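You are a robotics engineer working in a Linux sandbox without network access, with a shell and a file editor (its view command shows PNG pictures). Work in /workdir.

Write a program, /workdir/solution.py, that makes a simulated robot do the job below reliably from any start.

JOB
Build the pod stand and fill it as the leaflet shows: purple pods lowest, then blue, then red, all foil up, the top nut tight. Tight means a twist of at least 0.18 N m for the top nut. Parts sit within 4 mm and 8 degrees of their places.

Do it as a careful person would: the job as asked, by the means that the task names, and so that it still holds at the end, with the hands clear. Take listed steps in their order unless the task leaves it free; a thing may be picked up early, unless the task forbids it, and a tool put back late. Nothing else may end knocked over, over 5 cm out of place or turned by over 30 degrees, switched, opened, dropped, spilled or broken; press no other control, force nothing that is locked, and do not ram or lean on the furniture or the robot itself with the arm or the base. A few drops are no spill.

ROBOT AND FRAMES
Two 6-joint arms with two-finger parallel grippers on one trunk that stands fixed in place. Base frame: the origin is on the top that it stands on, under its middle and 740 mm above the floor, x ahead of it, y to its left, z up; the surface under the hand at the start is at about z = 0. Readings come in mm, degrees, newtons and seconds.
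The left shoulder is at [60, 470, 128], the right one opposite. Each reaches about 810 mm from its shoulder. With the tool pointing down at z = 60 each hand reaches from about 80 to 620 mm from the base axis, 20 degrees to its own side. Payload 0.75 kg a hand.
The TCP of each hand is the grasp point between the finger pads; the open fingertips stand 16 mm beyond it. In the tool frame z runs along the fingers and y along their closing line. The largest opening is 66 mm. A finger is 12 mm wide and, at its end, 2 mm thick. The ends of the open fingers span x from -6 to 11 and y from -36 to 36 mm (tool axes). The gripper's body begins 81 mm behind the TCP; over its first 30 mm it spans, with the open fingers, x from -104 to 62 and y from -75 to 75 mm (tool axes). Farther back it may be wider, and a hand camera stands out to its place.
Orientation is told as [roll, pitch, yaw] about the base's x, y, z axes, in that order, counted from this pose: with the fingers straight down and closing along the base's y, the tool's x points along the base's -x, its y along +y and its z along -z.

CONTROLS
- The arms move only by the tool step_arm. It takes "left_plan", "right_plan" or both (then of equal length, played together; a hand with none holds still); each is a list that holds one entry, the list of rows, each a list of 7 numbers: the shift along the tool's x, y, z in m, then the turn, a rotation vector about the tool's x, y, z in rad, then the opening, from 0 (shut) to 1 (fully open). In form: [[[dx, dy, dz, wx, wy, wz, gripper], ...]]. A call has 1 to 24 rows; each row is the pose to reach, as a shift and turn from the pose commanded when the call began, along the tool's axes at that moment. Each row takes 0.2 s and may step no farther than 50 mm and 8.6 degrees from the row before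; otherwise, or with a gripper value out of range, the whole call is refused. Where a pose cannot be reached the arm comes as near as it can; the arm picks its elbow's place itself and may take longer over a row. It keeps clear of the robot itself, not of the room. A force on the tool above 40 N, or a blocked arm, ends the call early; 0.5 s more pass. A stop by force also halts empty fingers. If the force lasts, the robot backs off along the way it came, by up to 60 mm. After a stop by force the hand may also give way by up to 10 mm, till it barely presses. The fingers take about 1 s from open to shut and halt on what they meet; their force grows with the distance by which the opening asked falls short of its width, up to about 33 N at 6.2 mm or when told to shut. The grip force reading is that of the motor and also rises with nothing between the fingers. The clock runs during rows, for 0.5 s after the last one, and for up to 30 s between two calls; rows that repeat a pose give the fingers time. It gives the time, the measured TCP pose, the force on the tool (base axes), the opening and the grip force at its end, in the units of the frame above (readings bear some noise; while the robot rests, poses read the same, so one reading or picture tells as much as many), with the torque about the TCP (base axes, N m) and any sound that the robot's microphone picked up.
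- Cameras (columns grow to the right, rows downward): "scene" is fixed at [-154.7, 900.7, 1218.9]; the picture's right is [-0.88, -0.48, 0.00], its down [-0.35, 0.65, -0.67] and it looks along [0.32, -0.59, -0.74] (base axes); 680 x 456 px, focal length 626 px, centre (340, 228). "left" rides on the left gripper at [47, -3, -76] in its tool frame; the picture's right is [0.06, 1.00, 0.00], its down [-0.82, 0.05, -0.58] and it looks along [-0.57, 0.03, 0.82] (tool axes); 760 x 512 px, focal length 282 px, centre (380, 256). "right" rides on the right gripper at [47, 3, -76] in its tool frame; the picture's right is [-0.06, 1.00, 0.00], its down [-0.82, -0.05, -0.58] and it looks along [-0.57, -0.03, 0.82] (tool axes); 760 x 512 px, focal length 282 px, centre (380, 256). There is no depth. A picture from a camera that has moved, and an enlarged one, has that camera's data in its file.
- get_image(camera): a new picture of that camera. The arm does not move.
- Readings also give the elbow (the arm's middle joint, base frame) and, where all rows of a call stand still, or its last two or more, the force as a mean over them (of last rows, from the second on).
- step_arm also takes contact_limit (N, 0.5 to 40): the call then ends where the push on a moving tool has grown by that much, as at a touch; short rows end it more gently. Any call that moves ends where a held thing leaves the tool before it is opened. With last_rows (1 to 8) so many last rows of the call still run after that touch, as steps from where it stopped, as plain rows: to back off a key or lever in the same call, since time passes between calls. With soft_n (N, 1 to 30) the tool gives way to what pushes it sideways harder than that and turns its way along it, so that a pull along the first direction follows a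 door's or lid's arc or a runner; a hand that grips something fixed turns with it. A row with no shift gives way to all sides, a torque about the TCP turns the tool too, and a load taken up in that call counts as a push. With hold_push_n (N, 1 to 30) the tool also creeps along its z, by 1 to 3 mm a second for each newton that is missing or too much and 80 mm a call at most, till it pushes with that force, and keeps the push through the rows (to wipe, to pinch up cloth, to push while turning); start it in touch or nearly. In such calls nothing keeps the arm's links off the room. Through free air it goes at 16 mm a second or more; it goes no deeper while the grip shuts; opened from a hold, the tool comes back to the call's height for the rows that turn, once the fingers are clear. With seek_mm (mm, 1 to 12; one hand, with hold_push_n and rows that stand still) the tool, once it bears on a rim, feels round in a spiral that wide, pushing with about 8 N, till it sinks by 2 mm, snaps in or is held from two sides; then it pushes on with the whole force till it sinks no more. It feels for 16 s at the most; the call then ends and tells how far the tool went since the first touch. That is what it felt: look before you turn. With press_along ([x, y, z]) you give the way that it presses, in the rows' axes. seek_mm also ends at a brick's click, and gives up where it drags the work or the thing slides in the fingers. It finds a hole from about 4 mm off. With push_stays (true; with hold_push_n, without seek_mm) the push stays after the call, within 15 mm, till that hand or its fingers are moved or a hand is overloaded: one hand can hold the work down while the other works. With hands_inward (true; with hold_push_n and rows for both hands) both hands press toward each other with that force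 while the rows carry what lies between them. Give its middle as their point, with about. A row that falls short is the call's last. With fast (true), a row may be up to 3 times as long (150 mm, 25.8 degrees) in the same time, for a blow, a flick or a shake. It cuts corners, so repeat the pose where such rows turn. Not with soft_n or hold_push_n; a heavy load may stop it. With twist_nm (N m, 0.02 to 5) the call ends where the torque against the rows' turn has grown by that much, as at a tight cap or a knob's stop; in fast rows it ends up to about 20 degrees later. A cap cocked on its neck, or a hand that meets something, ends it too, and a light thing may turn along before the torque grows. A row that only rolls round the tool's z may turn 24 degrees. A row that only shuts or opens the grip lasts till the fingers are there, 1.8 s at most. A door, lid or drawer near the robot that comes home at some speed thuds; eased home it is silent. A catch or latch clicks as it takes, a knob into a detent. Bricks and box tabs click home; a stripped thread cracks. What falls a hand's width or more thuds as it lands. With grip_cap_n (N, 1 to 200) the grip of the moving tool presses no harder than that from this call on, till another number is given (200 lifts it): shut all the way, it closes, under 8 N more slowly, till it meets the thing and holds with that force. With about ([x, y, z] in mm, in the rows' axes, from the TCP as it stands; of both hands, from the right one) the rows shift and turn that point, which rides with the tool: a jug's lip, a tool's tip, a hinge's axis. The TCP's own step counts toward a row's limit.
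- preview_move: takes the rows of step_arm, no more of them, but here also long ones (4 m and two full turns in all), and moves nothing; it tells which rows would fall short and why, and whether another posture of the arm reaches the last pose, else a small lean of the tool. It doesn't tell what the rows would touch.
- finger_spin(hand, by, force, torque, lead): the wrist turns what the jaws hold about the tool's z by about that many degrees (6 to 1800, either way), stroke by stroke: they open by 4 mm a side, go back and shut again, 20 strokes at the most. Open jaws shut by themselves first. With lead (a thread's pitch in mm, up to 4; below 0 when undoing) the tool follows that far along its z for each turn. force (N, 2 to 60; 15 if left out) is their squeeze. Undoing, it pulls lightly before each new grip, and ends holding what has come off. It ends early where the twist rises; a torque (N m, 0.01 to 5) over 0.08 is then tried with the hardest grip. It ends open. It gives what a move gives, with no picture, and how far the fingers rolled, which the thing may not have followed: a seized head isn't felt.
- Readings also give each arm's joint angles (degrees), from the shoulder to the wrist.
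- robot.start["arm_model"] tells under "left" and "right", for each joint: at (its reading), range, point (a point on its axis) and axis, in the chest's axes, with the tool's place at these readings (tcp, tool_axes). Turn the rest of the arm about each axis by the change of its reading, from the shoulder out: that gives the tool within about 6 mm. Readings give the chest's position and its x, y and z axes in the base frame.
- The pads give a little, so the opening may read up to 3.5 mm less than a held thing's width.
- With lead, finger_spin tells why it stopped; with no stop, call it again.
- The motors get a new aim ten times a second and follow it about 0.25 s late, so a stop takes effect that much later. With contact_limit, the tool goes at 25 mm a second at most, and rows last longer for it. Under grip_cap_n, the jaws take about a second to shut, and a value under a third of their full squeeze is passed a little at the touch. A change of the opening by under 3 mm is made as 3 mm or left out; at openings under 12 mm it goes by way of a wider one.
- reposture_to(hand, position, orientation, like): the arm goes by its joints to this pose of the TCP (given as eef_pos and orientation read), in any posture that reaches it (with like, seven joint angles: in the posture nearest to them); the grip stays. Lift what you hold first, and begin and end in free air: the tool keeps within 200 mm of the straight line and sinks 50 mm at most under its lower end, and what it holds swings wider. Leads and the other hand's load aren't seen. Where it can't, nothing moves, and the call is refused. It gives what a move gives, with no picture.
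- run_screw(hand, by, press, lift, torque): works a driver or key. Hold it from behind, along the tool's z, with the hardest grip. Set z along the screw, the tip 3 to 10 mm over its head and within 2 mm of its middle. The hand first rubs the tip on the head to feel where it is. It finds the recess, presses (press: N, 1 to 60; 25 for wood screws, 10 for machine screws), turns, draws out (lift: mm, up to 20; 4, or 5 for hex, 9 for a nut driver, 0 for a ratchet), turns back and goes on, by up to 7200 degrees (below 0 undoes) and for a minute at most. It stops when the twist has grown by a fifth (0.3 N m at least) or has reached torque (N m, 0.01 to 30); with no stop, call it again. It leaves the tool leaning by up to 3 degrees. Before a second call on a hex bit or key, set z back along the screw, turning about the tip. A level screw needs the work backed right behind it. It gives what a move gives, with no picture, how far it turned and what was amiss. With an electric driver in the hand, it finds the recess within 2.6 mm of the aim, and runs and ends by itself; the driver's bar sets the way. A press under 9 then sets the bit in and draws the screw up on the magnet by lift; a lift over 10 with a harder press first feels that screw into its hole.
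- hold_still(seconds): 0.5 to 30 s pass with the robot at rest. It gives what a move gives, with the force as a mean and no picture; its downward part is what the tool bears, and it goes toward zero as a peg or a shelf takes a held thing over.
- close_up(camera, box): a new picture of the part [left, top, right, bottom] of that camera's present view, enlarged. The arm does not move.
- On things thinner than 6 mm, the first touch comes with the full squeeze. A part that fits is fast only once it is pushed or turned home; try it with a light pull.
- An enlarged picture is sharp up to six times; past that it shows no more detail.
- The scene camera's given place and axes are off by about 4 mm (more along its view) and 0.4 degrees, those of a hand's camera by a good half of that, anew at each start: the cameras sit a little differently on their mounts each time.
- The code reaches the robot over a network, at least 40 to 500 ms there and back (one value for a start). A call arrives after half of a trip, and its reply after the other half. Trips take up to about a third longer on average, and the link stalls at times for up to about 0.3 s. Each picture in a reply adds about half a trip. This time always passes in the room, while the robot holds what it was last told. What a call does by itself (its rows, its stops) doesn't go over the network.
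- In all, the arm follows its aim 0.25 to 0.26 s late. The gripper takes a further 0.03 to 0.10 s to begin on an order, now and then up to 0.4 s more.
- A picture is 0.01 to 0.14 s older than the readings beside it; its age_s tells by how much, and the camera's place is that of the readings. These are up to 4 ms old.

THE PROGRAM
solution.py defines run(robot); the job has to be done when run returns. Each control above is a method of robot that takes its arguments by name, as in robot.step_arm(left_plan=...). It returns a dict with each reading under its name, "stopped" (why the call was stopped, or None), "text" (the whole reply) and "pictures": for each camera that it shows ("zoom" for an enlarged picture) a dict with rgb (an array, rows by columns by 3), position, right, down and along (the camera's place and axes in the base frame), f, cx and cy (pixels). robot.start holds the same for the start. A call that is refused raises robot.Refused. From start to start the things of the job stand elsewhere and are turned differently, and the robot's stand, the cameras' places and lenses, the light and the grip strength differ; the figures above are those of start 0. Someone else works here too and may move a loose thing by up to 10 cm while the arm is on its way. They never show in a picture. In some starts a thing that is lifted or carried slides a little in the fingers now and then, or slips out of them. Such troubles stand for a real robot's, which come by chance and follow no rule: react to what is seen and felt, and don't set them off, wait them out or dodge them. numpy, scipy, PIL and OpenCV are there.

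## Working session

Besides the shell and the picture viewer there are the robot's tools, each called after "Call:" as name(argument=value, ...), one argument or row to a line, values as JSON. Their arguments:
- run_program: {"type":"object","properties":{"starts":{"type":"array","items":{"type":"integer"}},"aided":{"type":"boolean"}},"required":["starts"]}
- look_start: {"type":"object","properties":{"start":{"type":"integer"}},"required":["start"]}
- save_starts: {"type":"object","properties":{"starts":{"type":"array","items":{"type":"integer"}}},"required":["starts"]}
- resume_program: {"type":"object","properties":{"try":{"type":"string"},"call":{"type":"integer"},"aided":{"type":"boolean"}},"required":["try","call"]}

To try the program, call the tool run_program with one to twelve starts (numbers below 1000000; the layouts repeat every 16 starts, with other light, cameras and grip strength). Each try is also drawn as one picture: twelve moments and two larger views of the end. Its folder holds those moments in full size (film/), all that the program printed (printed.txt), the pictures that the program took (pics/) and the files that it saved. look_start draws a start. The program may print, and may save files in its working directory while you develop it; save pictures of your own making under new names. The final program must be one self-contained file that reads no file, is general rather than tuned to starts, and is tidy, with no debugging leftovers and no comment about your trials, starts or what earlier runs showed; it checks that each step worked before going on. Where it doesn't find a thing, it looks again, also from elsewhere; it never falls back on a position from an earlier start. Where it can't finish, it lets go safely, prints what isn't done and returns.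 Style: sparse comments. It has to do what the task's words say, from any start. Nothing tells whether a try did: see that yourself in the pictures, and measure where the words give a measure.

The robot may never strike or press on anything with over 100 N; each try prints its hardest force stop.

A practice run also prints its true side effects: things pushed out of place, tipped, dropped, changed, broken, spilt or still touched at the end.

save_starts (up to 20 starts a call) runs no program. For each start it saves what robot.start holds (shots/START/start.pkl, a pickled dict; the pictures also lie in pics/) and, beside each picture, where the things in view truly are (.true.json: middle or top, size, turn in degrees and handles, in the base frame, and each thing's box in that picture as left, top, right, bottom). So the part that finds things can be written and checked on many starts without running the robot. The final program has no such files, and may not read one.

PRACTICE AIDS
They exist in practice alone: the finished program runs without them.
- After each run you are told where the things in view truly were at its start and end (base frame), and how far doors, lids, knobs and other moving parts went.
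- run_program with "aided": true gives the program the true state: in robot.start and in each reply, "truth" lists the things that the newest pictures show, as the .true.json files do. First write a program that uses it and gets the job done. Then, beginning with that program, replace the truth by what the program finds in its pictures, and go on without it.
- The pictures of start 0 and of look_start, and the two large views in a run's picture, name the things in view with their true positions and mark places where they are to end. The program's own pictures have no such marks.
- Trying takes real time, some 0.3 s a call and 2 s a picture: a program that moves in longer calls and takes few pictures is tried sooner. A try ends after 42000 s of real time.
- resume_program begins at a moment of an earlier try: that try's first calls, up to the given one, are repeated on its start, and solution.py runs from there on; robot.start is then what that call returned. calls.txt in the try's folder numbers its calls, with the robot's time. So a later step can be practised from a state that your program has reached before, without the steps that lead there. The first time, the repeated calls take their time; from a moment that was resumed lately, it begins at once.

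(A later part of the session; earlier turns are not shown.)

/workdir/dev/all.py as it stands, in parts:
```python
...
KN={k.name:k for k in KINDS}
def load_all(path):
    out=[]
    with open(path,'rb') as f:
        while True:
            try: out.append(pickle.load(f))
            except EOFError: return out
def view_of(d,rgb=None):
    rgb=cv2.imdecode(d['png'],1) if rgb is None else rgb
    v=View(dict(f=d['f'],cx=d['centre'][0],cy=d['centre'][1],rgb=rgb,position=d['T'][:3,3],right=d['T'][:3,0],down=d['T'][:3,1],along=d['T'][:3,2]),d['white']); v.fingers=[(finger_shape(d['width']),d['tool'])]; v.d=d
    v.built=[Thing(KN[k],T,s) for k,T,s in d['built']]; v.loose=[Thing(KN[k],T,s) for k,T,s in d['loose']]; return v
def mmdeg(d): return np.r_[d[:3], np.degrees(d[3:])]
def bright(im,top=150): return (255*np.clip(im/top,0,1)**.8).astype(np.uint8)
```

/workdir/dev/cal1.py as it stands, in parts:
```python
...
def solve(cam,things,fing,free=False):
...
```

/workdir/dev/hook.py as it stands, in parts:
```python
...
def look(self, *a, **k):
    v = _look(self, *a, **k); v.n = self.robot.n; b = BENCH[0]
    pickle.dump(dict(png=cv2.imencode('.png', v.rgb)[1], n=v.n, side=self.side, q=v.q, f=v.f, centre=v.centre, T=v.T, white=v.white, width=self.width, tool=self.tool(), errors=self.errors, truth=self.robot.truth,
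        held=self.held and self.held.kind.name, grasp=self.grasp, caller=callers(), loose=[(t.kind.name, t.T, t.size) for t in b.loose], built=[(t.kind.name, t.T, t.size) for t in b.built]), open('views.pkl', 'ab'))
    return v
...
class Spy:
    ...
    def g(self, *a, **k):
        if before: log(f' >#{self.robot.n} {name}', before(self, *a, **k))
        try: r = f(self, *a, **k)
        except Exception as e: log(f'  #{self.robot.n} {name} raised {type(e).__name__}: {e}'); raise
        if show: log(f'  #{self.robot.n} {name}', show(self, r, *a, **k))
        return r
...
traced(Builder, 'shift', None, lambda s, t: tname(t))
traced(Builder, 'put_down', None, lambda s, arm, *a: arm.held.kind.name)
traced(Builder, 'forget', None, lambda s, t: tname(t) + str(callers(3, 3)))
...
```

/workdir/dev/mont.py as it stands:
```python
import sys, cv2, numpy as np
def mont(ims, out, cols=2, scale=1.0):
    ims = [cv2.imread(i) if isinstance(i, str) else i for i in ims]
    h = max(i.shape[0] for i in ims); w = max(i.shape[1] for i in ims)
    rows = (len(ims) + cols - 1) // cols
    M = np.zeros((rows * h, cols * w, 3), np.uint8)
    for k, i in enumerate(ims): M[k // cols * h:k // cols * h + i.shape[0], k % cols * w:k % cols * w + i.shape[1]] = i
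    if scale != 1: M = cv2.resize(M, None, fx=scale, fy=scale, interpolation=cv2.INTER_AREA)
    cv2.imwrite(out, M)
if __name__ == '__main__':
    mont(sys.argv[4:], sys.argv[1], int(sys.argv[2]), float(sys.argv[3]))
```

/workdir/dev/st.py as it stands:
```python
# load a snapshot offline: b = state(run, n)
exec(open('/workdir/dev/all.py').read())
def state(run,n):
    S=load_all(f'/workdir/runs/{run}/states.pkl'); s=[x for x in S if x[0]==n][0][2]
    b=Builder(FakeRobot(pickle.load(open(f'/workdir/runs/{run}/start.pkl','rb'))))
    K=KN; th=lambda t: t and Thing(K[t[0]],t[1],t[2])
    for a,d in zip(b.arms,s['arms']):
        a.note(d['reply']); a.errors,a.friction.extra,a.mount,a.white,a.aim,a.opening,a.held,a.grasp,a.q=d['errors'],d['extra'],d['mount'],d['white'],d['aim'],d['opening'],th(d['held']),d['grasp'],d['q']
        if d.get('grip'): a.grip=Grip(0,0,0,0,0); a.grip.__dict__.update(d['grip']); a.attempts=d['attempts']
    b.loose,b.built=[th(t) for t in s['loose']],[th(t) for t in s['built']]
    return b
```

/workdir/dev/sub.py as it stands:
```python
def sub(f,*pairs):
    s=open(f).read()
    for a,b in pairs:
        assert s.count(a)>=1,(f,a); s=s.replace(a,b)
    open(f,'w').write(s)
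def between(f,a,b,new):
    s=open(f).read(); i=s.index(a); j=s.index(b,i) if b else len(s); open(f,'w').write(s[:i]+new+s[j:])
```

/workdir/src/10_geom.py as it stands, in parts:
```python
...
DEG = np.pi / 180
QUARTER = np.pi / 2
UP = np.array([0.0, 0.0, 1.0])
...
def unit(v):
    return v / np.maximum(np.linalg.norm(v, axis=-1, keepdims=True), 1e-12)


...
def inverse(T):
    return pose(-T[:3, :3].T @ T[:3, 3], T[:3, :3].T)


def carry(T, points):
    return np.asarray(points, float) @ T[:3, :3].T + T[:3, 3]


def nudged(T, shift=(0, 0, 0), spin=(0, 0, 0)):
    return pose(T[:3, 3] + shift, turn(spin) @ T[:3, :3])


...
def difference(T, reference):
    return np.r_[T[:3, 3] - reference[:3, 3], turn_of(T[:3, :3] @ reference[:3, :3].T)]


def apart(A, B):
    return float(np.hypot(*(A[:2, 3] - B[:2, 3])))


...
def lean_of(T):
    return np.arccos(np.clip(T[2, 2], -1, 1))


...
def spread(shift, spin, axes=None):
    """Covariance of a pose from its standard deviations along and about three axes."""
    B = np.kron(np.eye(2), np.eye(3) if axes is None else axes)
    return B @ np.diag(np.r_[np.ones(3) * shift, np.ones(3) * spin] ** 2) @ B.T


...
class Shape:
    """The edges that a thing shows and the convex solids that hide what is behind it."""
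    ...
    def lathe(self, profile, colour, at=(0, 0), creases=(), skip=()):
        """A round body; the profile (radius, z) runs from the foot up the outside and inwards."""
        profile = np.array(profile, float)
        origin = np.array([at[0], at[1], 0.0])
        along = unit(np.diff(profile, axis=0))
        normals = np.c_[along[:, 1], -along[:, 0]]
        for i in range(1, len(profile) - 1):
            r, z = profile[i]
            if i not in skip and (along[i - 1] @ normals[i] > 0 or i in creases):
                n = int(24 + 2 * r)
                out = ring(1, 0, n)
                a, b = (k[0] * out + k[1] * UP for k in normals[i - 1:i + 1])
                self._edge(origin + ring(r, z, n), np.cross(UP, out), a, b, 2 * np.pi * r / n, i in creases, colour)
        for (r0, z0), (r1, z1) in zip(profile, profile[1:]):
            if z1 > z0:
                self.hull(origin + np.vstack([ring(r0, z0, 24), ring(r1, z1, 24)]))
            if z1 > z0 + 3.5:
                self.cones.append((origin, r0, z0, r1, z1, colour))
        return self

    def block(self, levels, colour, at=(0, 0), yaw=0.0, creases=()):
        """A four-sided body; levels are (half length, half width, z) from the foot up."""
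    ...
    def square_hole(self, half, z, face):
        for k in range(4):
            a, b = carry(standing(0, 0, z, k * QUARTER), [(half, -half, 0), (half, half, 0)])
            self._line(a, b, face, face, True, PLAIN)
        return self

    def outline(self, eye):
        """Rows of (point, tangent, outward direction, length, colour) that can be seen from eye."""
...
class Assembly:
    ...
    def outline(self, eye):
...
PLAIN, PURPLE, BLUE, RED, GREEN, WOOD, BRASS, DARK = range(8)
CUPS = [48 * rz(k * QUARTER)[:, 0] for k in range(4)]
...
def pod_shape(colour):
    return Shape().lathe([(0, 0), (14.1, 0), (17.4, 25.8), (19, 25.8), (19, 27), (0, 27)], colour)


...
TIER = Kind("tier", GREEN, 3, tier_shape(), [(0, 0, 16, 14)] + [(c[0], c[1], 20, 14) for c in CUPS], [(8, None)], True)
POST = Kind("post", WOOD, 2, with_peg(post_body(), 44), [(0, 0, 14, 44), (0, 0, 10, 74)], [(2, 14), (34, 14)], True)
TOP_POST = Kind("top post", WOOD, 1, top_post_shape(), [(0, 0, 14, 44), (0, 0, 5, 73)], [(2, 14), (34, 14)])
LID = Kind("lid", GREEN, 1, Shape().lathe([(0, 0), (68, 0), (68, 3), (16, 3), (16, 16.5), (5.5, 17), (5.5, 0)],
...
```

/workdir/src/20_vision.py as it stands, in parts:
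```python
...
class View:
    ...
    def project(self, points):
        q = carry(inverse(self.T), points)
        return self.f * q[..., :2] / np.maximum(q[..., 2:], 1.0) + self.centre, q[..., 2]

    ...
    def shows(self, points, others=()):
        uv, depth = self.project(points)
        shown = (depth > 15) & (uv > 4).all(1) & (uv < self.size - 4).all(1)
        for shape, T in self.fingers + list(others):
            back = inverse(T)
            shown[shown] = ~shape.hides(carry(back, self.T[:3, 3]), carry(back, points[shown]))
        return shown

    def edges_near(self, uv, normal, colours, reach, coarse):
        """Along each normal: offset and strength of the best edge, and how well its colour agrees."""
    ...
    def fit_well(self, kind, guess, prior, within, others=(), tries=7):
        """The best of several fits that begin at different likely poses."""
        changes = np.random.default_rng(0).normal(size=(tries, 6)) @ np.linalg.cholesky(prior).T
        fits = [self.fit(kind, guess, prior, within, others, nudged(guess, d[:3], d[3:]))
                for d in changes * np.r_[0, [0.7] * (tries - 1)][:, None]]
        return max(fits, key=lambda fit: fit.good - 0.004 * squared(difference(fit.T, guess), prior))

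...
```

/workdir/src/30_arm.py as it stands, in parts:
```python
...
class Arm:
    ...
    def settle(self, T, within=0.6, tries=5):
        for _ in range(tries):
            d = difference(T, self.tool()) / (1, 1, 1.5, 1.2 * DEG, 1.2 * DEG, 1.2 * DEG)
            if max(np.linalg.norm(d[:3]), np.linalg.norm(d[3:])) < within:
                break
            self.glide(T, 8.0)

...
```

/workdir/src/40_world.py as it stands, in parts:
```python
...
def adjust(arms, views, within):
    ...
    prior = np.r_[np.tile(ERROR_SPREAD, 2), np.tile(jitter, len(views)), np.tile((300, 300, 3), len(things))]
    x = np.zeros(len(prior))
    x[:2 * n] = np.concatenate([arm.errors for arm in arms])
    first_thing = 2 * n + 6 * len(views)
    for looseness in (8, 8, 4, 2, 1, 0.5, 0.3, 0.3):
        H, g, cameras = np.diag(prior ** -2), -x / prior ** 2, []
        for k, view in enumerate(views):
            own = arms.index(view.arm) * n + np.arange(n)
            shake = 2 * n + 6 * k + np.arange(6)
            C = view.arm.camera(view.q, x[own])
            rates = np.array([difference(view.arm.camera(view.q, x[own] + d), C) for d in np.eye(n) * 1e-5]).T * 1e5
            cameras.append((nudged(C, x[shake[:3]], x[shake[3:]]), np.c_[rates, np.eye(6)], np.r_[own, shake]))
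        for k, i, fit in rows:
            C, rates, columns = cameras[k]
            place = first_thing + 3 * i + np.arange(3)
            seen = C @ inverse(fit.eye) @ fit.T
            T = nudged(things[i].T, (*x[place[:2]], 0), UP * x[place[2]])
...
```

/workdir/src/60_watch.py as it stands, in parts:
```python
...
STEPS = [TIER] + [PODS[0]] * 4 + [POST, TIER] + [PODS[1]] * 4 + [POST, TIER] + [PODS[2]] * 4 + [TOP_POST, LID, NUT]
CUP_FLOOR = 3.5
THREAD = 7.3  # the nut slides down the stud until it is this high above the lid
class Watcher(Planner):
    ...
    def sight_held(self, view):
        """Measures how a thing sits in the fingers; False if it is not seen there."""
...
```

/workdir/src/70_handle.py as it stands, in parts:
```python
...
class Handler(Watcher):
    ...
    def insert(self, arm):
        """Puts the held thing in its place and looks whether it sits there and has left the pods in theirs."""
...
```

```bash
cd /workdir && cat > dev/pods.py <<'E'
exec(open('/workdir/dev/all.py').read())
import re
rows=[]
for r in sorted(glob.glob('/workdir/runs/'+sys.argv[1]+'*/')):
    V={d['n']:d for d in load_all(r+'views.pkl')}
    for b in re.split(r'\n(?===)',open(r+'log.txt').read()):
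        if not re.match(r'== #(\d+) .* pod held',b) or 'put_down' in b or 'touch' not in b: continue
        pre=b[:b.index(' touch')]; vec=lambda s: np.array(s.split(),float)
        m=re.findall(r'fit#(\d+) sight_held.* d \[(.*)\]',pre)[-1]; d=V[int(m[0])]; held=vec(m[1])
        if d['width']<36.5: continue
        st=vec(re.findall(r'sight_stand.* d \[(.*)\]',pre)[-1]); se=vec(re.findall(r'settle \[(.*)\]',pre)[-1]); t=re.findall(r'touch \[(.*?)\] w ([\d.]+)',b)
        h=unit(d['tool'][:3,2]*(1,1,0)); B=np.array([h,np.cross(UP,h),UP]); bad=float(t[0][1])<36.3 or 'TROUBLE' in b or 'rub r 1.5' in b
        row=np.r_[B@se[:3],B@vec(t[0][0])[:3],held[2],st[2],np.degrees(B@np.radians(held[3:]))[1],np.degrees(np.arccos(-d['tool'][2,2])),bad]; rows.append(row)
        if bad: print(r[-12:-1],m[0],d['side'],d['held'],row,t[0][1])
a=np.array(rows); print(len(a),'settle(3) touch(3) heldz standz pitch tilt'); print(a[a[:,-1]==0].mean(0)); print(a[a[:,-1]==0].std(0))
E
python dev/pods.py '03[012]'
```

```text
/030_start1 250 right blue pod [-1.11  0.5  -1.3   0.58 -2.92  2.5   1.8   0.6   2.13 18.99  1.  ] 34.8
/030_start2 308 right blue pod [ 0.44 -0.42  0.7   1.94 -0.43  6.7   2.    0.5   2.36 18.67  1.  ] 37.3
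/030_start2 440 right red pod [ 0.29 -1.1   0.6  -0.71 -1.57  0.4   1.9   0.7   2.22 19.16  1.  ] 35.6
/030_start3 76 left purple pod [ 0.28 -0.3   0.3   1.03 -0.07  1.8   1.4   1.6   0.8  18.93  1.  ] 34.4
/030_start4 205 right blue pod [-0.17 -0.1   0.2   0.88 -2.39  2.4   1.1   0.9   2.15 18.9   1.  ] 35.6
/030_start4 339 right red pod [-0.11  0.4  -0.8   0.28 -0.88  3.9   1.8   0.6   2.54 26.08  1.  ] 37.2
031_start10 364 right red pod [ 0.53  0.08 -0.3  -0.82 -2.34  0.1   1.7   0.7   2.4  18.83  1.  ] 35.5
/031_start5 103 right purple pod [ 0.27 -0.08  0.2   2.16  0.84  5.6   2.3   2.5   2.34 19.29  1.  ] 36.9
/031_start5 253 right blue pod [ 0.05 -0.44  0.3   0.23 -1.64 -1.6   2.4   0.1   2.55 19.15  1.  ] 34.2
/031_start6 458 right red pod [-0.1   0.18 -0.6   0.82  0.79  4.1   0.    2.   -0.09 26.53  1.  ] 37.2
/031_start7 106 right purple pod [-0.39 -0.32  0.3   1.31 -0.33 -0.5   1.5   0.9   2.47 19.23  1.  ] 35.2
/031_start7 128 right purple pod [ 0.31  0.06  0.1  -1.73 -0.59 -1.7   2.1   0.9   2.45 18.67  1.  ] 35.4
/031_start7 232 right blue pod [ 0.23  0.38 -0.6   0.07 -1.25 -0.5   1.2   1.1   0.33 26.31  1.  ] 34.2
/031_start7 361 right red pod [ 0.55 -0.38  0.6  -0.16 -1.8   0.5   1.6   0.9   2.65 19.08  1.  ] 35.0
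/031_start8 226 left blue pod [-0.04  0.72 -0.2   3.25 -2.37  6.5   1.3   1.4   0.77 26.4   1.  ] 37.2
/031_start9 337 left red pod [ 0.17  0.71 -0.3   1.05  2.05  3.1   1.9   1.2   0.88 18.76  1.  ] 35.1
032_start12 240 right blue pod [ 0.25  0.74  0.1   0.88 -2.62  3.8   2.    1.3   2.4  18.54  1.  ] 35.6
032_start12 371 left red pod [-0.48  0.18  0.5   0.88 -0.67  3.6   1.1   0.6   0.91 19.11  1.  ] 37.0
032_start13 250 right blue pod [-0.51 -0.68 -0.4   0.93 -2.02  6.6   1.5   1.    2.13 19.01  1.  ] 37.1
032_start13 391 left red pod [ 1.38 -1.19  2.1   0.25  2.54  1.3   1.7   0.8   2.25 18.84  1.  ] 35.5
032_start14 102 right purple pod [ 0.27 -0.07  0.1   0.52 -0.85  0.6   2.3   1.3   2.5  18.21  1.  ] 34.7
032_start14 365 right red pod [-0.01 -0.58 -0.5   1.01 -1.38  3.1   2.2   0.4   2.51 19.35  1.  ] 34.7
032_start14 432 right red pod [ 0.23 -0.44 -0.9   0.9  -0.88  0.1   2.3   0.7   2.72 18.95  1.  ] 34.0
032_start15 101 right purple pod [ 0.18  0.09  0.1  -0.48  4.02 -1.1   1.3   1.2   2.33 19.03  1.  ] 35.7
032_start16 245 right blue pod [ 0.45  0.03  0.8   0.33 -2.71  1.    1.8   1.2   2.27 18.91  1.  ] 35.0
032_start16 363 right red pod [-0.09 -0.05  1.1  -1.12 -1.89 -1.1   1.2   1.1   2.15 18.69  1.  ] 35.7
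165 settle(3) touch(3) heldz standz pitch tilt
[ 0.   -0.11 -0.05  0.02  0.05  0.17  1.55  1.15  1.44 21.05  0.  ]
[0.44 0.53 0.84 0.66 0.6  1.17 0.78 0.44 0.93 3.92 0.  ]
```

```bash
cd /workdir && cat > /tmp/t.py <<'E'
exec(open('/workdir/dev/all.py').read())
ims=[]
for run,n in (('032_start14',365),('032_start12',240),('031_start7',361)):
    d=[d for d in load_all(f'/workdir/runs/{run}/views.pkl') if d['n']==n][0]; v=view_of(d); kind=KN[d['held']]; g=d['tool']@d['grasp']
    col=[]
    for pitch in (4,0.01):
        closing=d['tool'][:3,1]; axes=np.c_[unit(np.cross(closing,g[:3,2])),closing,g[:3,2]]
        f=v.fit_well(kind,g,spread((3,1.5,3),np.array([1.5,pitch,.01])*DEG,axes),5); print(f.good,mmdeg(difference(f.T,g)))
        c=v.project(carry(f.T,18*UP))[0].round(); K=3.5
        im=cv2.resize(cv2.getRectSubPix(np.ascontiguousarray(v.rgb[...,::-1]),(140,140),tuple(c-.5)),None,fx=K,fy=K,interpolation=cv2.INTER_CUBIC); im=bright(im,200).copy()
        r=kind.shape.outline(carry(inverse(f.T),v.T[:3,3]))[::2]
        for p in (v.project(carry(f.T,r[:,:3]))[0]-c)*K+70*K-.5: cv2.circle(im,(int(p[0]*16),int(p[1]*16)),14,(0,255,255),-1,cv2.LINE_AA,4)
        col.append(im)
    ims.append(np.vstack(col))
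cv2.imwrite('/tmp/a.png',np.hstack(ims))
E
rm -f /tmp/a.png; python /tmp/t.py
```

```text
0.8529759791162088 [-0.06  0.38  1.91 -0.15  0.12 -0.  ]
0.8532542560964854 [-0.05  0.47  1.87  0.06  0.12  0.  ]
0.9131243637266426 [-0.63 -1.86  1.99 -1.93  1.48  0.01]
0.7843313597439049 [-0.34 -1.38  1.62  0.22  0.35 -0.  ]
0.9457082791625102 [-1.01 -1.16  1.55 -2.16  1.54 -0.  ]
0.7413083000081346 [-0.82 -0.72  1.34  0.23  0.43  0.  ]
```

View /tmp/a.png

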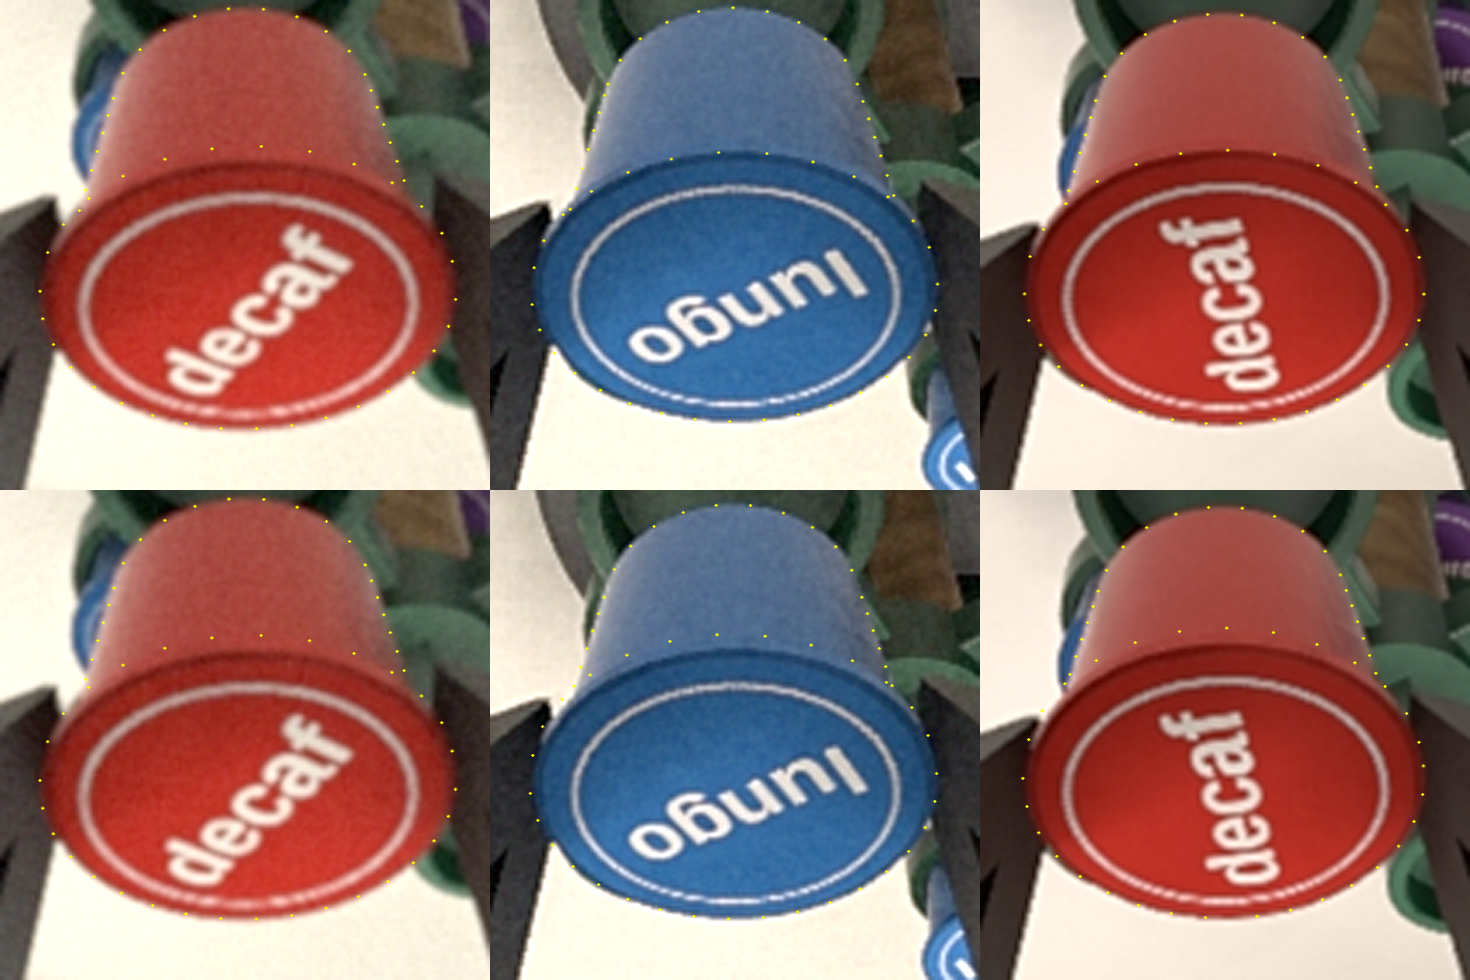

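```bash
cd /workdir && cat > dev/podfit.py <<'E'
exec(open('/workdir/dev/all.py').read())
from scipy.optimize import least_squares
import os
views=[]
for r in sorted(glob.glob('/workdir/runs/03[012]*/')):
    V=[d for d in load_all(r+'views.pkl') if d['held'] and 'pod' in d['held'] and d['caller'][0]=='line_up' and d['width']>36.8]
    views+=[view_of(d) for d in V[1::4]]
print(len(views))
def shape(p,c): 
    rb,rt,t,rf,h=p; return Shape().lathe([(0,0),(rb,0),(rt,h-t),(rf,h-t),(rf,h),(0,h)],c)
def trial(p,pitch=4):
    out=[]
    for v in views:
        d=v.d; k=KN[d['held']]; k.shape=shape(p,k.colour); g=d['tool']@d['grasp']; closing=d['tool'][:3,1]
        axes=np.c_[unit(np.cross(closing,g[:3,2])),closing,g[:3,2]]; h=unit(d['tool'][:3,2]*(1,1,0)); B=np.array([h,np.cross(UP,h),UP])
        f=v.fit_well(k,g,spread((3,1.5,3),np.array([1.5,pitch,.01])*DEG,axes),5,tries=3); e=difference(f.T,g)
        out.append(np.r_[f.good,B@e[:3],np.degrees(B@e[3:])[:2]])
    out=np.array(out); print(p,pitch,out.mean(0),out.std(0),flush=True)
if __name__=='__main__':
    for p in eval(sys.argv[1]): trial(p)
E
time python dev/podfit.py '[(14.1,17.4,t,19,27) for t in (1.2,.9,.6,.3)]+[(r,17.4,.6,19,27) for r in (13.5,14.7)]+[(14.1,r,.6,19,27) for r in (17,17.8)]+[(14.1,17.4,.6,19,h) for h in (26.5,27.5)]+[(14.1,17.4,.6,r,27) for r in (18.7,19.3)]'
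```

```text
44
(14.1, 17.4, 1.2, 19, 27) 4 [ 0.88 -1.07  0.1   1.55  0.11  1.39] [0.06 0.77 0.26 0.67 0.29 1.07]
(14.1, 17.4, 0.9, 19, 27) 4 [ 0.88 -1.02  0.09  1.52  0.08  1.07] [0.06 0.74 0.26 0.67 0.26 1.06]
(14.1, 17.4, 0.6, 19, 27) 4 [ 0.89 -0.97  0.09  1.5   0.06  0.79] [0.06 0.74 0.25 0.67 0.26 1.05]
(14.1, 17.4, 0.3, 19, 27) 4 [ 0.88 -0.91  0.09  1.47  0.05  0.43] [0.06 0.72 0.25 0.67 0.26 1.02]
(13.5, 17.4, 0.6, 19, 27) 4 [ 0.8  -2.42  0.09  2.44  0.07  1.93] [0.04 0.67 0.26 0.69 0.31 0.75]
(14.7, 17.4, 0.6, 19, 27) 4 [ 0.9   0.41  0.07  0.7   0.02 -0.65] [0.06 0.78 0.26 0.66 0.28 1.09]
(14.1, 17, 0.6, 19, 27) 4 [ 0.87 -1.04  0.1   1.56  0.11  0.7 ] [0.06 0.71 0.26 0.67 0.3  1.07]
(14.1, 17.8, 0.6, 19, 27) 4 [ 0.88 -0.9   0.09  1.44  0.08  0.81] [0.05 0.74 0.25 0.67 0.25 1.02]
(14.1, 17.4, 0.6, 19, 26.5) 4 [ 0.87 -1.45  0.11  2.28  0.12  1.17] [0.05 0.76 0.26 0.67 0.3  1.03]
(14.1, 17.4, 0.6, 19, 27.5) 4 [ 0.88 -0.45  0.08  0.71  0.04  0.25] [0.06 0.72 0.25 0.66 0.27 1.06]
(14.1, 17.4, 0.6, 18.7, 27) 4 [ 0.9  -1.09  0.09  1.87  0.02 -0.07] [0.06 0.74 0.25 0.67 0.29 1.08]
(14.1, 17.4, 0.6, 19.3, 27) 4 [ 0.85 -0.93  0.09  1.25  0.1   1.48] [0.04 0.73 0.25 0.67 0.31 1.01]
real	0m26.770s
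user	0m25.941s
sys	0m0.800s
```

```bash
cd /workdir && cat > /tmp/t.py <<'E'
import sys; sys.argv=['x']; __name__='y'
exec(open('/workdir/dev/podfit.py').read())
def meas(v,sh,T):
    eye=v.T[:3,3]; rows=sh.outline(carry(inverse(T),eye)); P=carry(T,rows[:,:3]); m=v.shows(P); rows,P=rows[m],P[m]; uv,depth=v.project(P)
    tg,ow=(v.project(P+0.01*rows[:,k:k+3]@T[:3,:3].T)[0]-uv for k in (3,6)); n=unit(tg)[:,::-1]*(1,-1); n[(n*ow).sum(1)<0]*=-1
    off,st,ag=v.edges_near(uv,n,rows[:,10].astype(int),3.0,False); k=st>0.04
    return rows[k,:3],n[k],(uv+n*off[:,None])[k]
p=np.array([14.5,17.4,.8,19,27.]); Ts={}
for it in range(4):
    H=np.zeros((5,5)); g=np.zeros(5); R=[]; D=[]
    for v in views:
        d=v.d; k=KN[d['held']]; k.shape=shape(p,k.colour); G=d['tool']@d['grasp']; closing=d['tool'][:3,1]; axes=np.c_[unit(np.cross(closing,G[:3,2])),closing,G[:3,2]]
        prior=spread((3,1.5,3),np.array([1.5,.5,.01])*DEG,axes); T=v.fit_well(k,G,prior,5,tries=3).T
        L,n,uv=meas(v,k.shape,T); r=np.hypot(L[:,0],L[:,1]); o=np.c_[L[:,:2]/r[:,None],0*r]; z=L[:,2]; s=np.clip(z/(p[4]-p[2]),0,1); fl=r>p[3]-.01; low=fl&(z<p[4]-.01)
        dL=[o*((1-s)*~fl)[:,None],o*(s*~fl)[:,None],-UP*low[:,None],o*fl[:,None],UP*np.where(fl,1,s)[:,None]]
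        f=lambda P: (v.project(P)[0]*n).sum(1); P=carry(T,L); res=(uv*n).sum(1)-f(P)
        Jp=np.array([(f(carry(T,L+1e-3*a))-f(P))*1e3 for a in dL]).T; Jx=np.array([(f(carry(nudged(T,e[:3],e[3:]),L))-f(P))*1e5 for e in np.eye(6)*1e-5]).T
        w=1/(1+(res/.8)**2)**2/.25; Pi=np.linalg.inv(prior); A=Jx.T@(Jx*w[:,None])+Pi; Bm=Jx.T@(Jp*w[:,None]); gx=Jx.T@(w*res)-Pi@difference(T,G)
        H+=Jp.T@(Jp*w[:,None])-Bm.T@np.linalg.solve(A,Bm); g+=Jp.T@(w*res)-Bm.T@np.linalg.solve(A,gx); R+=list(res)
        h=unit(d['tool'][:3,2]*(1,1,0)); B=np.array([h,np.cross(UP,h),UP]); e=difference(T,G); D.append(np.r_[B@e[:3],np.degrees(B@e[3:])[:2]])
    H[3,3]+=1e8
    print(p,np.median(np.abs(R)),np.mean(D,0),np.std(D,0)); p=p+np.linalg.solve(H,g)
E
python /tmp/t.py
```

```text
44
[14.5 17.4  0.8 19.  27. ] 0.2045840099453855 [-0.09  0.08  0.98  0.07  0.17] [0.73 0.26 0.65 0.3  0.75]
[14.45 17.43  0.7  19.   27.3 ] 0.17156482487911262 [ 0.09  0.07  0.58  0.03 -0.02] [0.7  0.25 0.66 0.29 0.74]
[14.44 17.46  0.68 19.   27.4 ] 0.16451840102672577 [ 0.16  0.07  0.43  0.01 -0.01] [0.69 0.25 0.66 0.29 0.73]
[14.44 17.48  0.63 19.   27.44] 0.16286599636083565 [ 0.18  0.06  0.38 -0.01  0.01] [0.68 0.25 0.66 0.29 0.7 ]
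```

```bash
cd /workdir && python - <<'E'
import sys; sys.path.insert(0,'dev')
from sub import *
sub('src/10_geom.py',('[(0, 0), (14.1, 0), (17.4, 25.8), (19, 25.8), (19, 27), (0, 27)]','[(0, 0), (14.45, 0), (17.5, 26.7), (19, 26.7), (19, 27.4), (0, 27.4)]'))
sub('src/60_watch.py',('CUP_FLOOR = 3.5','CUP_FLOOR = 4.0'))
E
cat > dev/dims.py <<'E'
exec(open('/workdir/dev/all.py').read())
import os
def post(p):
    s=Shape().lathe([(0,0),(p[0],0),(p[0],p[1]),(0,p[1])],WOOD).square_hole(7.3,0,-UP)
    return s.block([(p[2],p[2],p[1]),(p[2],p[2],p[3]),(p[4],p[4],p[5])],PLAIN,creases=(1,2))
def tier(p):
    s=Shape().lathe([(0,0),(p[0],0),(p[0],p[1]),(0,p[1])],GREEN).square_hole(p[2],p[1],UP)
    cup=[(0,0),(p[3],0),(p[4],1),(p[4],p[5]),(p[6],p[7]),(p[8],p[7]),(p[9],p[10]),(p[9],4)]
    for k,at in enumerate(CUPS): s.lathe(cup,GREEN,at,creases=(6,)); s.block([(8,p[11],0),(8,p[11],p[12])],GREEN,at*22/48,k*QUARTER)
    return s
def top(p):
    s=Shape().lathe([(0,0),(p[0],0),(p[0],p[1]),(0,p[1])],WOOD).square_hole(7.3,0,-UP).lathe([(0,p[1]),(p[2],p[1]),(p[2],p[3]),(0,p[3])],BRASS)
    return s.lathe([(0,p[3]),(p[4],p[3]),(p[4],p[5]-.7),(p[4]-.7,p[5]),(0,p[5])],PLAIN)
def lid(p): return Shape().lathe([(0,0),(p[0],0),(p[0],p[1]),(p[2],p[1]),(p[2],p[3]),(p[4],p[5]),(p[4],0)],GREEN,creases=(5,))
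def nut(p): return Shape().lathe([(0,0),(p[0],0),(p[0],p[1]),(p[2],p[1]),(p[2],p[3]),(p[4],p[5]),(0,p[5])],BRASS)
M={'post':(post,[14,44,7,72.5,5.5,74],[0]),'tier':(tier,[16,14,7.3,19,20,12.8,19.3,13.5,17.2,16.3,12.5,7,9],[]),'top post':(top,[14,44,4.8,59,3.8,73],[0]),'lid':(lid,[68,3,16,16.5,5.5,17],[0]),'nut':(nut,[8.9,12.3,13.9,22.6,8.7,26],[2])}
name=sys.argv[1]; make,p,fixed=M[name]; p=np.array(p,float)+1e-3; kind=KN[name]; items=[]
for r in sorted(glob.glob('/workdir/runs/03[012]*/')):
    for d in load_all(r+'views.pkl'):
        if d['held']==name and d['caller'][0]=='line_up': items.append((view_of(d),d['tool']@d['grasp'],1))
        elif not d['held'] and 'take' in d['caller'][:4]:
            c=[T for k,T,s in d['loose'] if k==name and np.linalg.norm(T[:3,3]-d['tool'][:3,3])<110 and lean_of(T)<.1]
            if c: items.append((view_of(d),c[0],0))
items=items[::max(1,len(items)//45)]; print(len(items))
for it in range(4):
    n=len(p); H=np.eye(n)*4.; g=np.zeros(n); R=[]; D=[]; kind.shape=sh=make(p); per=[make(p+e*1e-4) for e in np.eye(n)]
    for v,G,held in items:
        d=v.d; prior=spread((3,3,3),np.array([.6,.6,4 if kind.square else .01])*DEG); f0=v.fit_well(kind,G,prior,4,tries=3); T=f0.T
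        if f0.good<kind.fair: continue
        e=carry(inverse(T),v.T[:3,3]); rows=sh.outline(e); P=carry(T,rows[:,:3]); m=v.shows(P); rows,P=rows[m],P[m]; uv,depth=v.project(P)
        tg,ow=(v.project(P+0.01*rows[:,k:k+3]@T[:3,:3].T)[0]-uv for k in (3,6)); nn=unit(tg)[:,::-1]*(1,-1); nn[(nn*ow).sum(1)<0]*=-1
        res,st,ag=v.edges_near(uv,nn,rows[:,10].astype(int),3.0,False); L=rows[:,:3]; f=lambda P:(v.project(P)[0]*nn).sum(1); Jp=[]
        for s in per:
            Q=s.outline(e)[:,:3]; dist=cdist(L,Q); dL=(Q[dist.argmin(1)]-L)*(dist.min(1)<1e-3)[:,None]; Jp.append((f(carry(T,L+dL))-f(P))*1e4)
        Jp=np.array(Jp).T; Jx=np.array([(f(carry(nudged(T,a[:3],a[3:]),L))-f(P))*1e5 for a in np.eye(6)*1e-5]).T
        w=np.minimum(st/.06,1)**2/(1+(res/1.)**2)**2/.25*np.where(P[:,2]<2.5,.3,1); Pi=np.linalg.inv(prior); A=Jx.T@(Jx*w[:,None])+Pi; Bm=Jx.T@(Jp*w[:,None]); gx=Jx.T@(w*res)-Pi@difference(T,G)
        H+=Jp.T@(Jp*w[:,None])-Bm.T@np.linalg.solve(A,Bm); g+=Jp.T@(w*res)-Bm.T@np.linalg.solve(A,gx); R+=list(res[st>.04])
        h=unit(d['tool'][:3,2]*(1,1,0)); B=np.array([h,np.cross(UP,h),UP]); x=difference(T,G); D.append(np.r_[held,f0.good,B@x[:3],np.degrees(B@x[3:])[1]])
    for i in fixed: H[i,i]+=1e8
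    D=np.array(D); print(p,round(np.median(np.abs(R)),3),'\n   table',D[D[:,0]==0].mean(0)[1:],'held',D[D[:,0]==1].mean(0)[1:],flush=True); p=p+np.linalg.solve(H,g)
E
(for k in tier lid; do echo $k; python dev/dims.py "$k"; done) > /tmp/o1 2>&1 & (for k in post 'top post' nut; do echo $k; python dev/dims.py "$k"; done) > /tmp/o2 2>&1; wait; cat /tmp/o1 /tmp/o2
```

```text
tier
51
[16.  14.   7.3 19.  20.  12.8 19.3 13.5 17.2 16.3 12.5  7.   9. ] 0.355 
   table [ 0.64 -0.39 -0.49  1.34  0.04] held [ 0.64 -1.37 -0.04  0.72  0.18]
[16.02 13.58  7.22 19.03 19.92 12.82 19.27 13.48 16.96 16.3  12.5   6.98  8.26] 0.233 
   table [ 0.66 -0.44 -0.49  1.55  0.09] held [ 0.69 -1.38 -0.04  1.17 -0.47]
[16.02 13.39  7.21 19.06 19.87 12.79 19.31 13.36 16.77 16.3  12.5   6.99  7.92] 0.203 
   table [ 0.68 -0.47 -0.49  1.72  0.14] held [ 0.7  -1.4  -0.04  1.34 -0.58]
[16.02 13.28  7.21 19.23 19.83 12.73 19.3  13.27 16.72 16.3  12.5   7.02  7.71] 0.201 
   table [ 0.68 -0.49 -0.49  1.86  0.16] held [ 0.71 -1.42 -0.04  1.47 -0.6 ]
lid
32
[68.   3.  16.  16.5  5.5 17. ] 0.118 
   table [ 0.9  -0.7  -0.7   0.6  -0.22] held [ 0.88  0.49 -0.18  0.55 -0.52]
[68.    3.28 15.99 16.51  5.54 16.9 ] 0.097 
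   table [ 0.9  -0.65 -0.7   0.38 -0.1 ] held [ 0.91  0.54 -0.17  0.29 -0.46]
[68.    3.42 15.98 16.52  5.5  16.84] 0.096 
   table [ 0.9  -0.63 -0.7   0.26 -0.06] held [ 0.92  0.57 -0.17  0.17 -0.42]
[68.    3.48 15.97 16.51  5.47 16.82] 0.098 
   table [ 0.9  -0.63 -0.7   0.21 -0.04] held [ 0.92  0.57 -0.16  0.12 -0.4 ]
post
65
[14.  44.   7.  72.5  5.5 74. ] 0.159 
   table [ 0.94 -1.09 -0.59  0.39  0.14] held [ 0.91 -0.57 -0.04  0.88 -0.03]
[14.   43.96  7.04 72.45  5.62 74.02] 0.14 
   table [ 0.94 -0.99 -0.59  0.16  0.3 ] held [ 0.92 -0.57 -0.04  0.82  0.22]
[14.   43.95  7.05 72.44  5.65 74.04] 0.139 
   table [ 0.95 -0.97 -0.6   0.1   0.33] held [ 0.92 -0.57 -0.04  0.79  0.27]
[14.   43.95  7.05 72.45  5.65 74.04] 0.14 
   table [ 0.95 -0.96 -0.6   0.08  0.33] held [ 0.92 -0.56 -0.04  0.78  0.28]
top post
32
[14.  44.   4.8 59.   3.8 73. ] 0.207 
   table [ 0.89 -0.36 -0.58  0.5   0.07] held [ 0.85 -0.1  -0.02 -0.05 -0.18]
[14.   44.04  4.83 58.98  3.81 73.  ] 0.205 
   table [ 0.88 -0.33 -0.58  0.44  0.08] held [ 0.85 -0.09 -0.02 -0.08 -0.15]
[14.   44.07  4.84 58.95  3.82 72.99] 0.209 
   table [ 0.88 -0.32 -0.58  0.41  0.09] held [ 0.86 -0.06 -0.03 -0.13 -0.13]
[14.   44.07  4.85 58.87  3.83 72.97] 0.212 
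   table [ 0.88 -0.32 -0.58  0.4   0.1 ] held [ 0.87 -0.05 -0.03 -0.13 -0.12]
nut
32
[ 8.9 12.3 13.9 22.6  8.7 26. ] 0.197 
   table [ 0.95 -0.2   0.53  0.54 -0.08] held [ 0.85 -0.92  0.06  1.66  0.51]
[ 8.95 12.4  13.9  22.65  9.29 25.86] 0.191 
   table [ 0.95 -0.15  0.53  0.48 -0.23] held [ 0.86 -0.62  0.05  1.42  0.22]
[ 8.97 12.4  13.9  22.66  9.7  25.7 ] 0.191 
   table [ 0.94 -0.12  0.53  0.44 -0.25] held [ 0.86 -0.51  0.04  1.32  0.17]
[ 8.98 12.4  13.9  22.67  9.88 25.63] 0.191 
   table [ 0.94 -0.1   0.53  0.42 -0.25] held [ 0.86 -0.45  0.04  1.27  0.16]
```

```bash
cd /workdir && cat > /tmp/t.py <<'E'
exec(open('/workdir/dev/all.py').read())
V=load_all('/workdir/runs/032_start14/views.pkl'); ims=[]
for d in [d for d in V if d['held']=='tier' and d['caller'][0]=='line_up'][:1]+[d for d in V if 'take' in d['caller'][:4]][:1]:
    v=view_of(d); G=d['tool']@d['grasp'] if d['held'] else min((T for k,T,s in d['loose'] if k=='tier'),key=lambda T:apart(T,d['tool']))
    f=v.fit_well(TIER,G,spread(3,np.array([.6,.6,4])*DEG),4); print(f.good,mmdeg(difference(f.T,G)))
    r=TIER.shape.outline(carry(inverse(f.T),v.T[:3,3])); P=carry(f.T,r[:,:3]); uv=v.project(P[v.shows(P)])[0]
    c=((uv.min(0)+uv.max(0))/2).round(); W=int(np.ptp(uv[:,0])/2+12); Hh=int(np.ptp(uv[:,1])/2+12); K=min(750/W,500/Hh)
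    im=cv2.resize(cv2.getRectSubPix(np.ascontiguousarray(v.rgb[...,::-1]),(2*W,2*Hh),tuple(c-.5)),None,fx=K,fy=K,interpolation=cv2.INTER_CUBIC); im=bright(im,150).copy()
    for p in (uv-c)*K+np.array([W,Hh])*K-.5: cv2.circle(im,(int(p[0]*16),int(p[1]*16)),18,(0,0,255),-1,cv2.LINE_AA,4)
    ims.append(im)
w=max(i.shape[1] for i in ims); cv2.imwrite('/tmp/a.png',np.vstack([np.pad(i,((0,0),(0,w-i.shape[1]),(0,0))) for i in ims]))
E
rm -f /tmp/a.png; python /tmp/t.py
```

```text
0.6919950173028804 [-1.04  0.8   0.3   0.31  0.15  0.44]
0.6813954814096658 [-1.86  0.59  0.8  -0.09 -0.11 -0.09]
```

View /tmp/a.png

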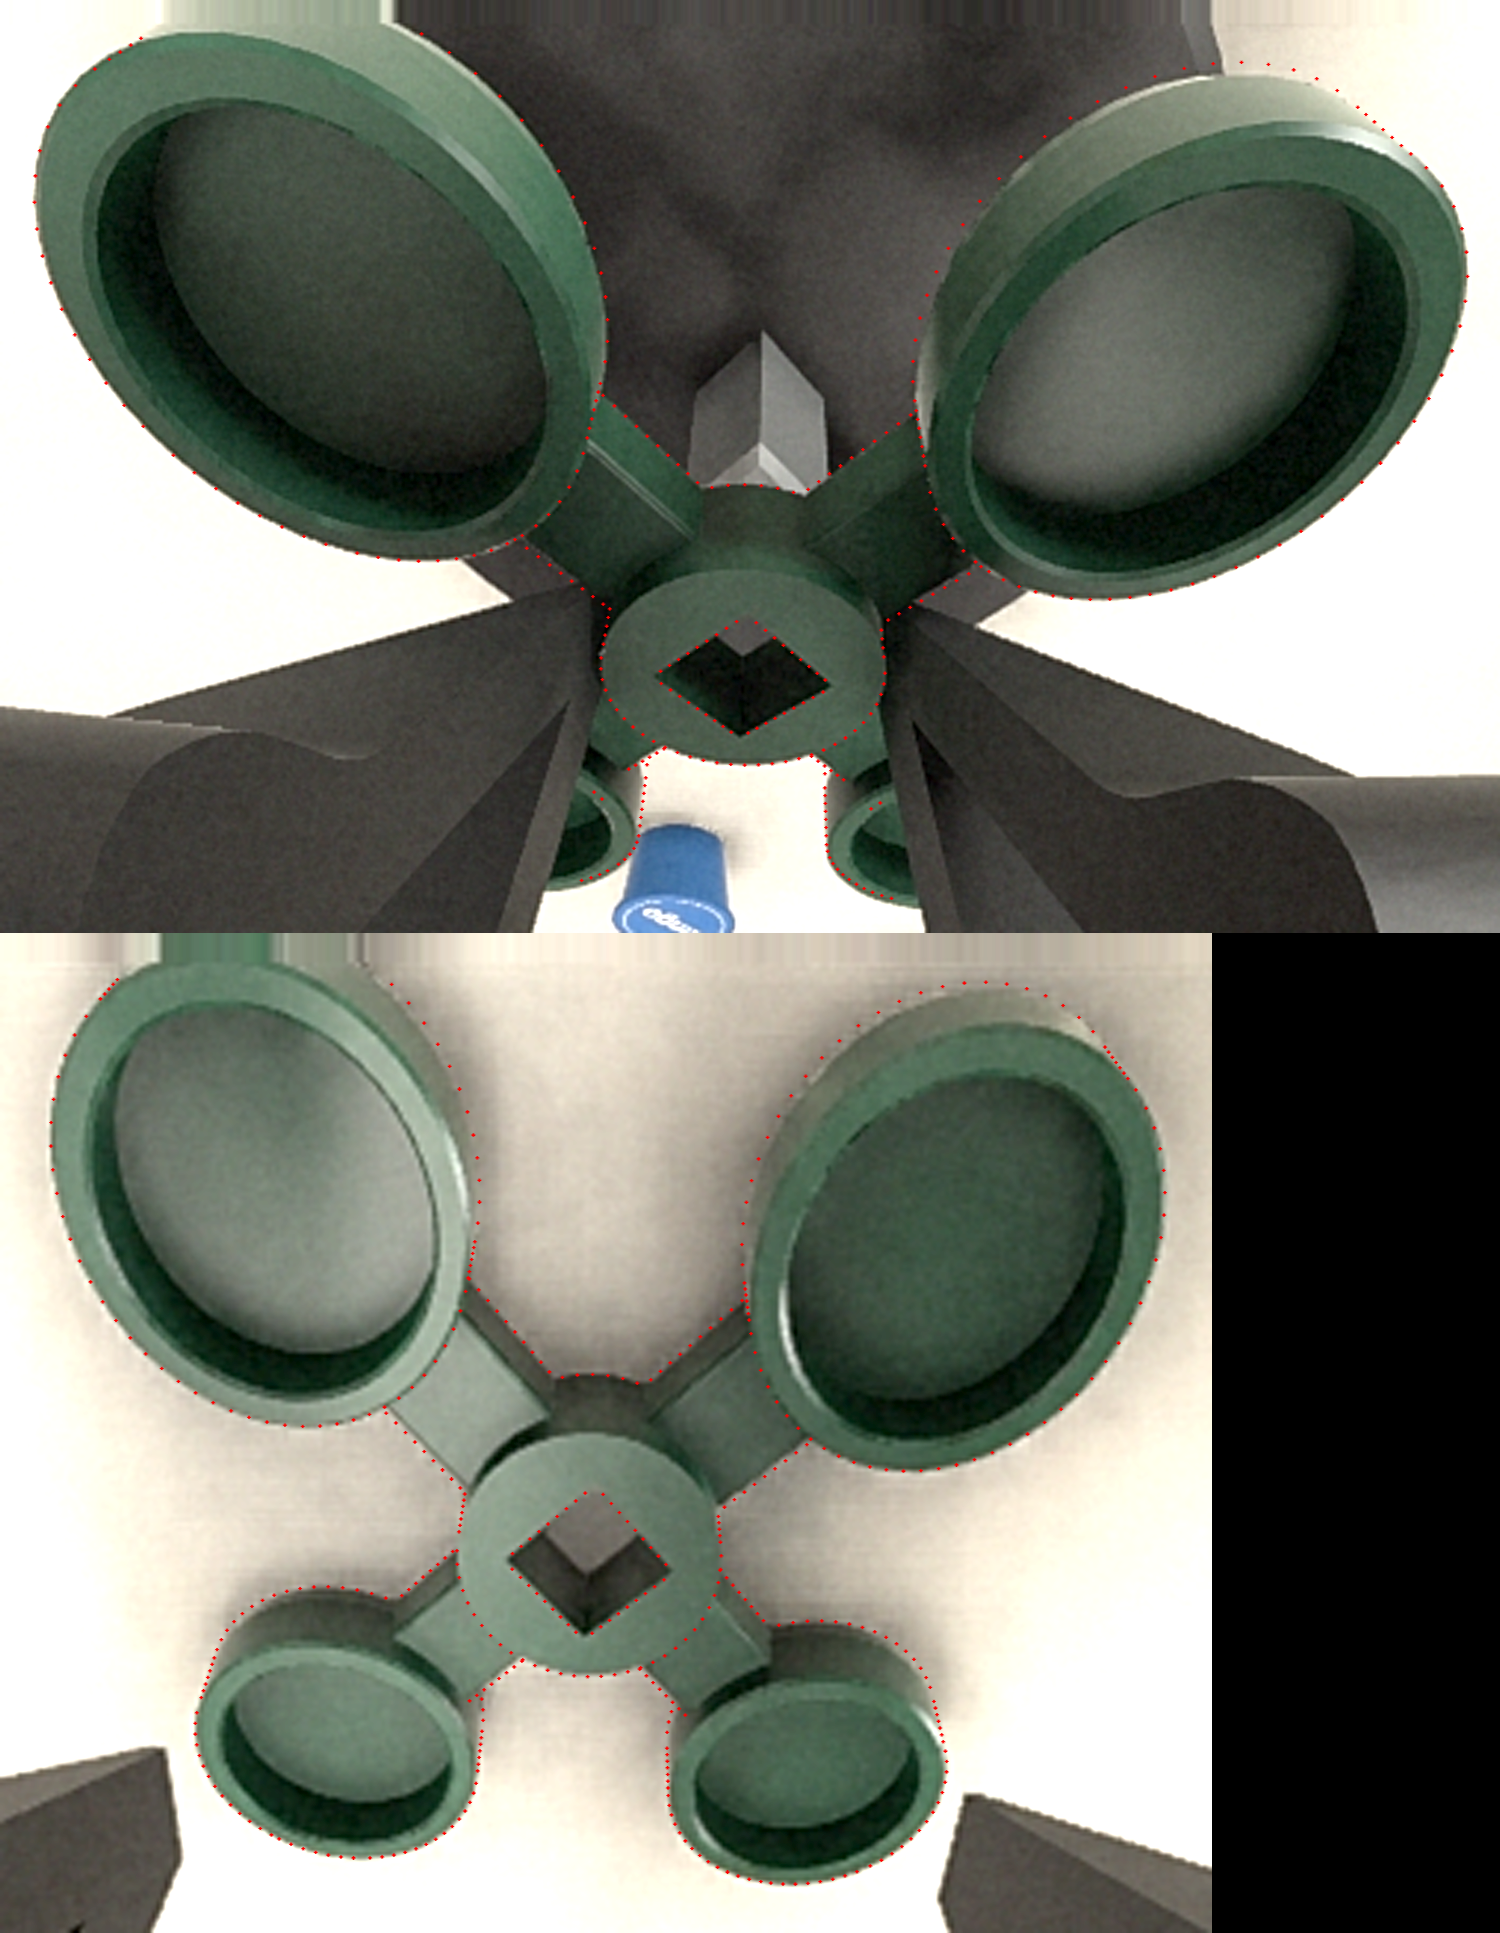

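```bash
cd /workdir && python - <<'E'
import sys; sys.path.insert(0,'dev')
from sub import *
sub('src/10_geom.py',('''            if z1 > z0:
                self.hull''','''            if z1 > z0 + (r1 < r0):
                self.hull'''))
between('dev/dims.py','def tier(p)','def top(p)','''def tier(p):
    s=Shape().lathe([(0,0),(p[0],0),(p[0],p[1]),(0,p[1])],GREEN).square_hole(p[2],p[1],UP)
    cup=[(0,p[10]),(p[3],p[10]),(p[4],p[13]),(p[4],p[5]),(p[6],p[5]+.8),(p[8],p[5]+.8),(p[9],p[5]),(p[9],4)]
    for k,at in enumerate(CUPS): s.lathe(cup,GREEN,at,creases=(6,)); s.block([(8,p[11],p[7]),(8,p[11],p[12])],GREEN,at*22/48,k*QUARTER)
    return s
''')
sub('dev/dims.py',('[16,14,7.3,19,20,12.8,19.3,13.5,17.2,16.3,12.5,7,9],[]','[16,14,7.25,19,20,13.1,19.2,0.3,17.1,16.3,0.5,7,8.5,1.6],[1]'),('range(4)','range(6)'))
E
python dev/dims.py tier
```

```text
51
[16.   14.    7.25 19.   20.   13.1  19.2   0.3  17.1  16.3   0.5   7.    8.5   1.6 ] 0.321 
   table [ 0.67 -0.38 -0.48  1.2   0.09] held [ 0.76 -1.34 -0.02  0.82 -0.44]
[15.97 14.    7.2  19.   19.92 13.35 19.07  0.68 16.94 16.33  0.49  7.06  8.36  1.9 ] 0.242 
   table [ 0.71 -0.44 -0.48  1.16  0.15] held [ 0.78 -1.33 -0.02  0.73 -0.59]
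[15.96 14.    7.2  19.13 19.89 13.41 19.02  0.79 16.93 16.34  0.48  7.07  8.3   2.31] 0.231 
   table [ 0.72 -0.45 -0.48  1.17  0.17] held [ 0.8  -1.34 -0.02  0.72 -0.62]
[15.96 14.    7.2  19.04 19.88 13.43 18.98  0.8  16.95 16.34  0.3   7.07  8.29  2.7 ] 0.228 
   table [ 0.73 -0.46 -0.48  1.17  0.18] held [ 0.81 -1.34 -0.02  0.72 -0.65]
[15.96 14.    7.2  19.06 19.88 13.43 18.95  0.81 16.96 16.34  0.31  7.06  8.29  3.1 ] 0.221 
   table [ 0.73 -0.47 -0.48  1.18  0.18] held [ 0.82 -1.34 -0.02  0.72 -0.65]
[15.96 14.    7.2  19.01 19.88 13.43 18.91  0.8  16.95 16.34  0.2   7.06  8.3   3.39] 0.219 
   table [ 0.73 -0.47 -0.48  1.18  0.17] held [ 0.82 -1.34 -0.02  0.72 -0.66]
```

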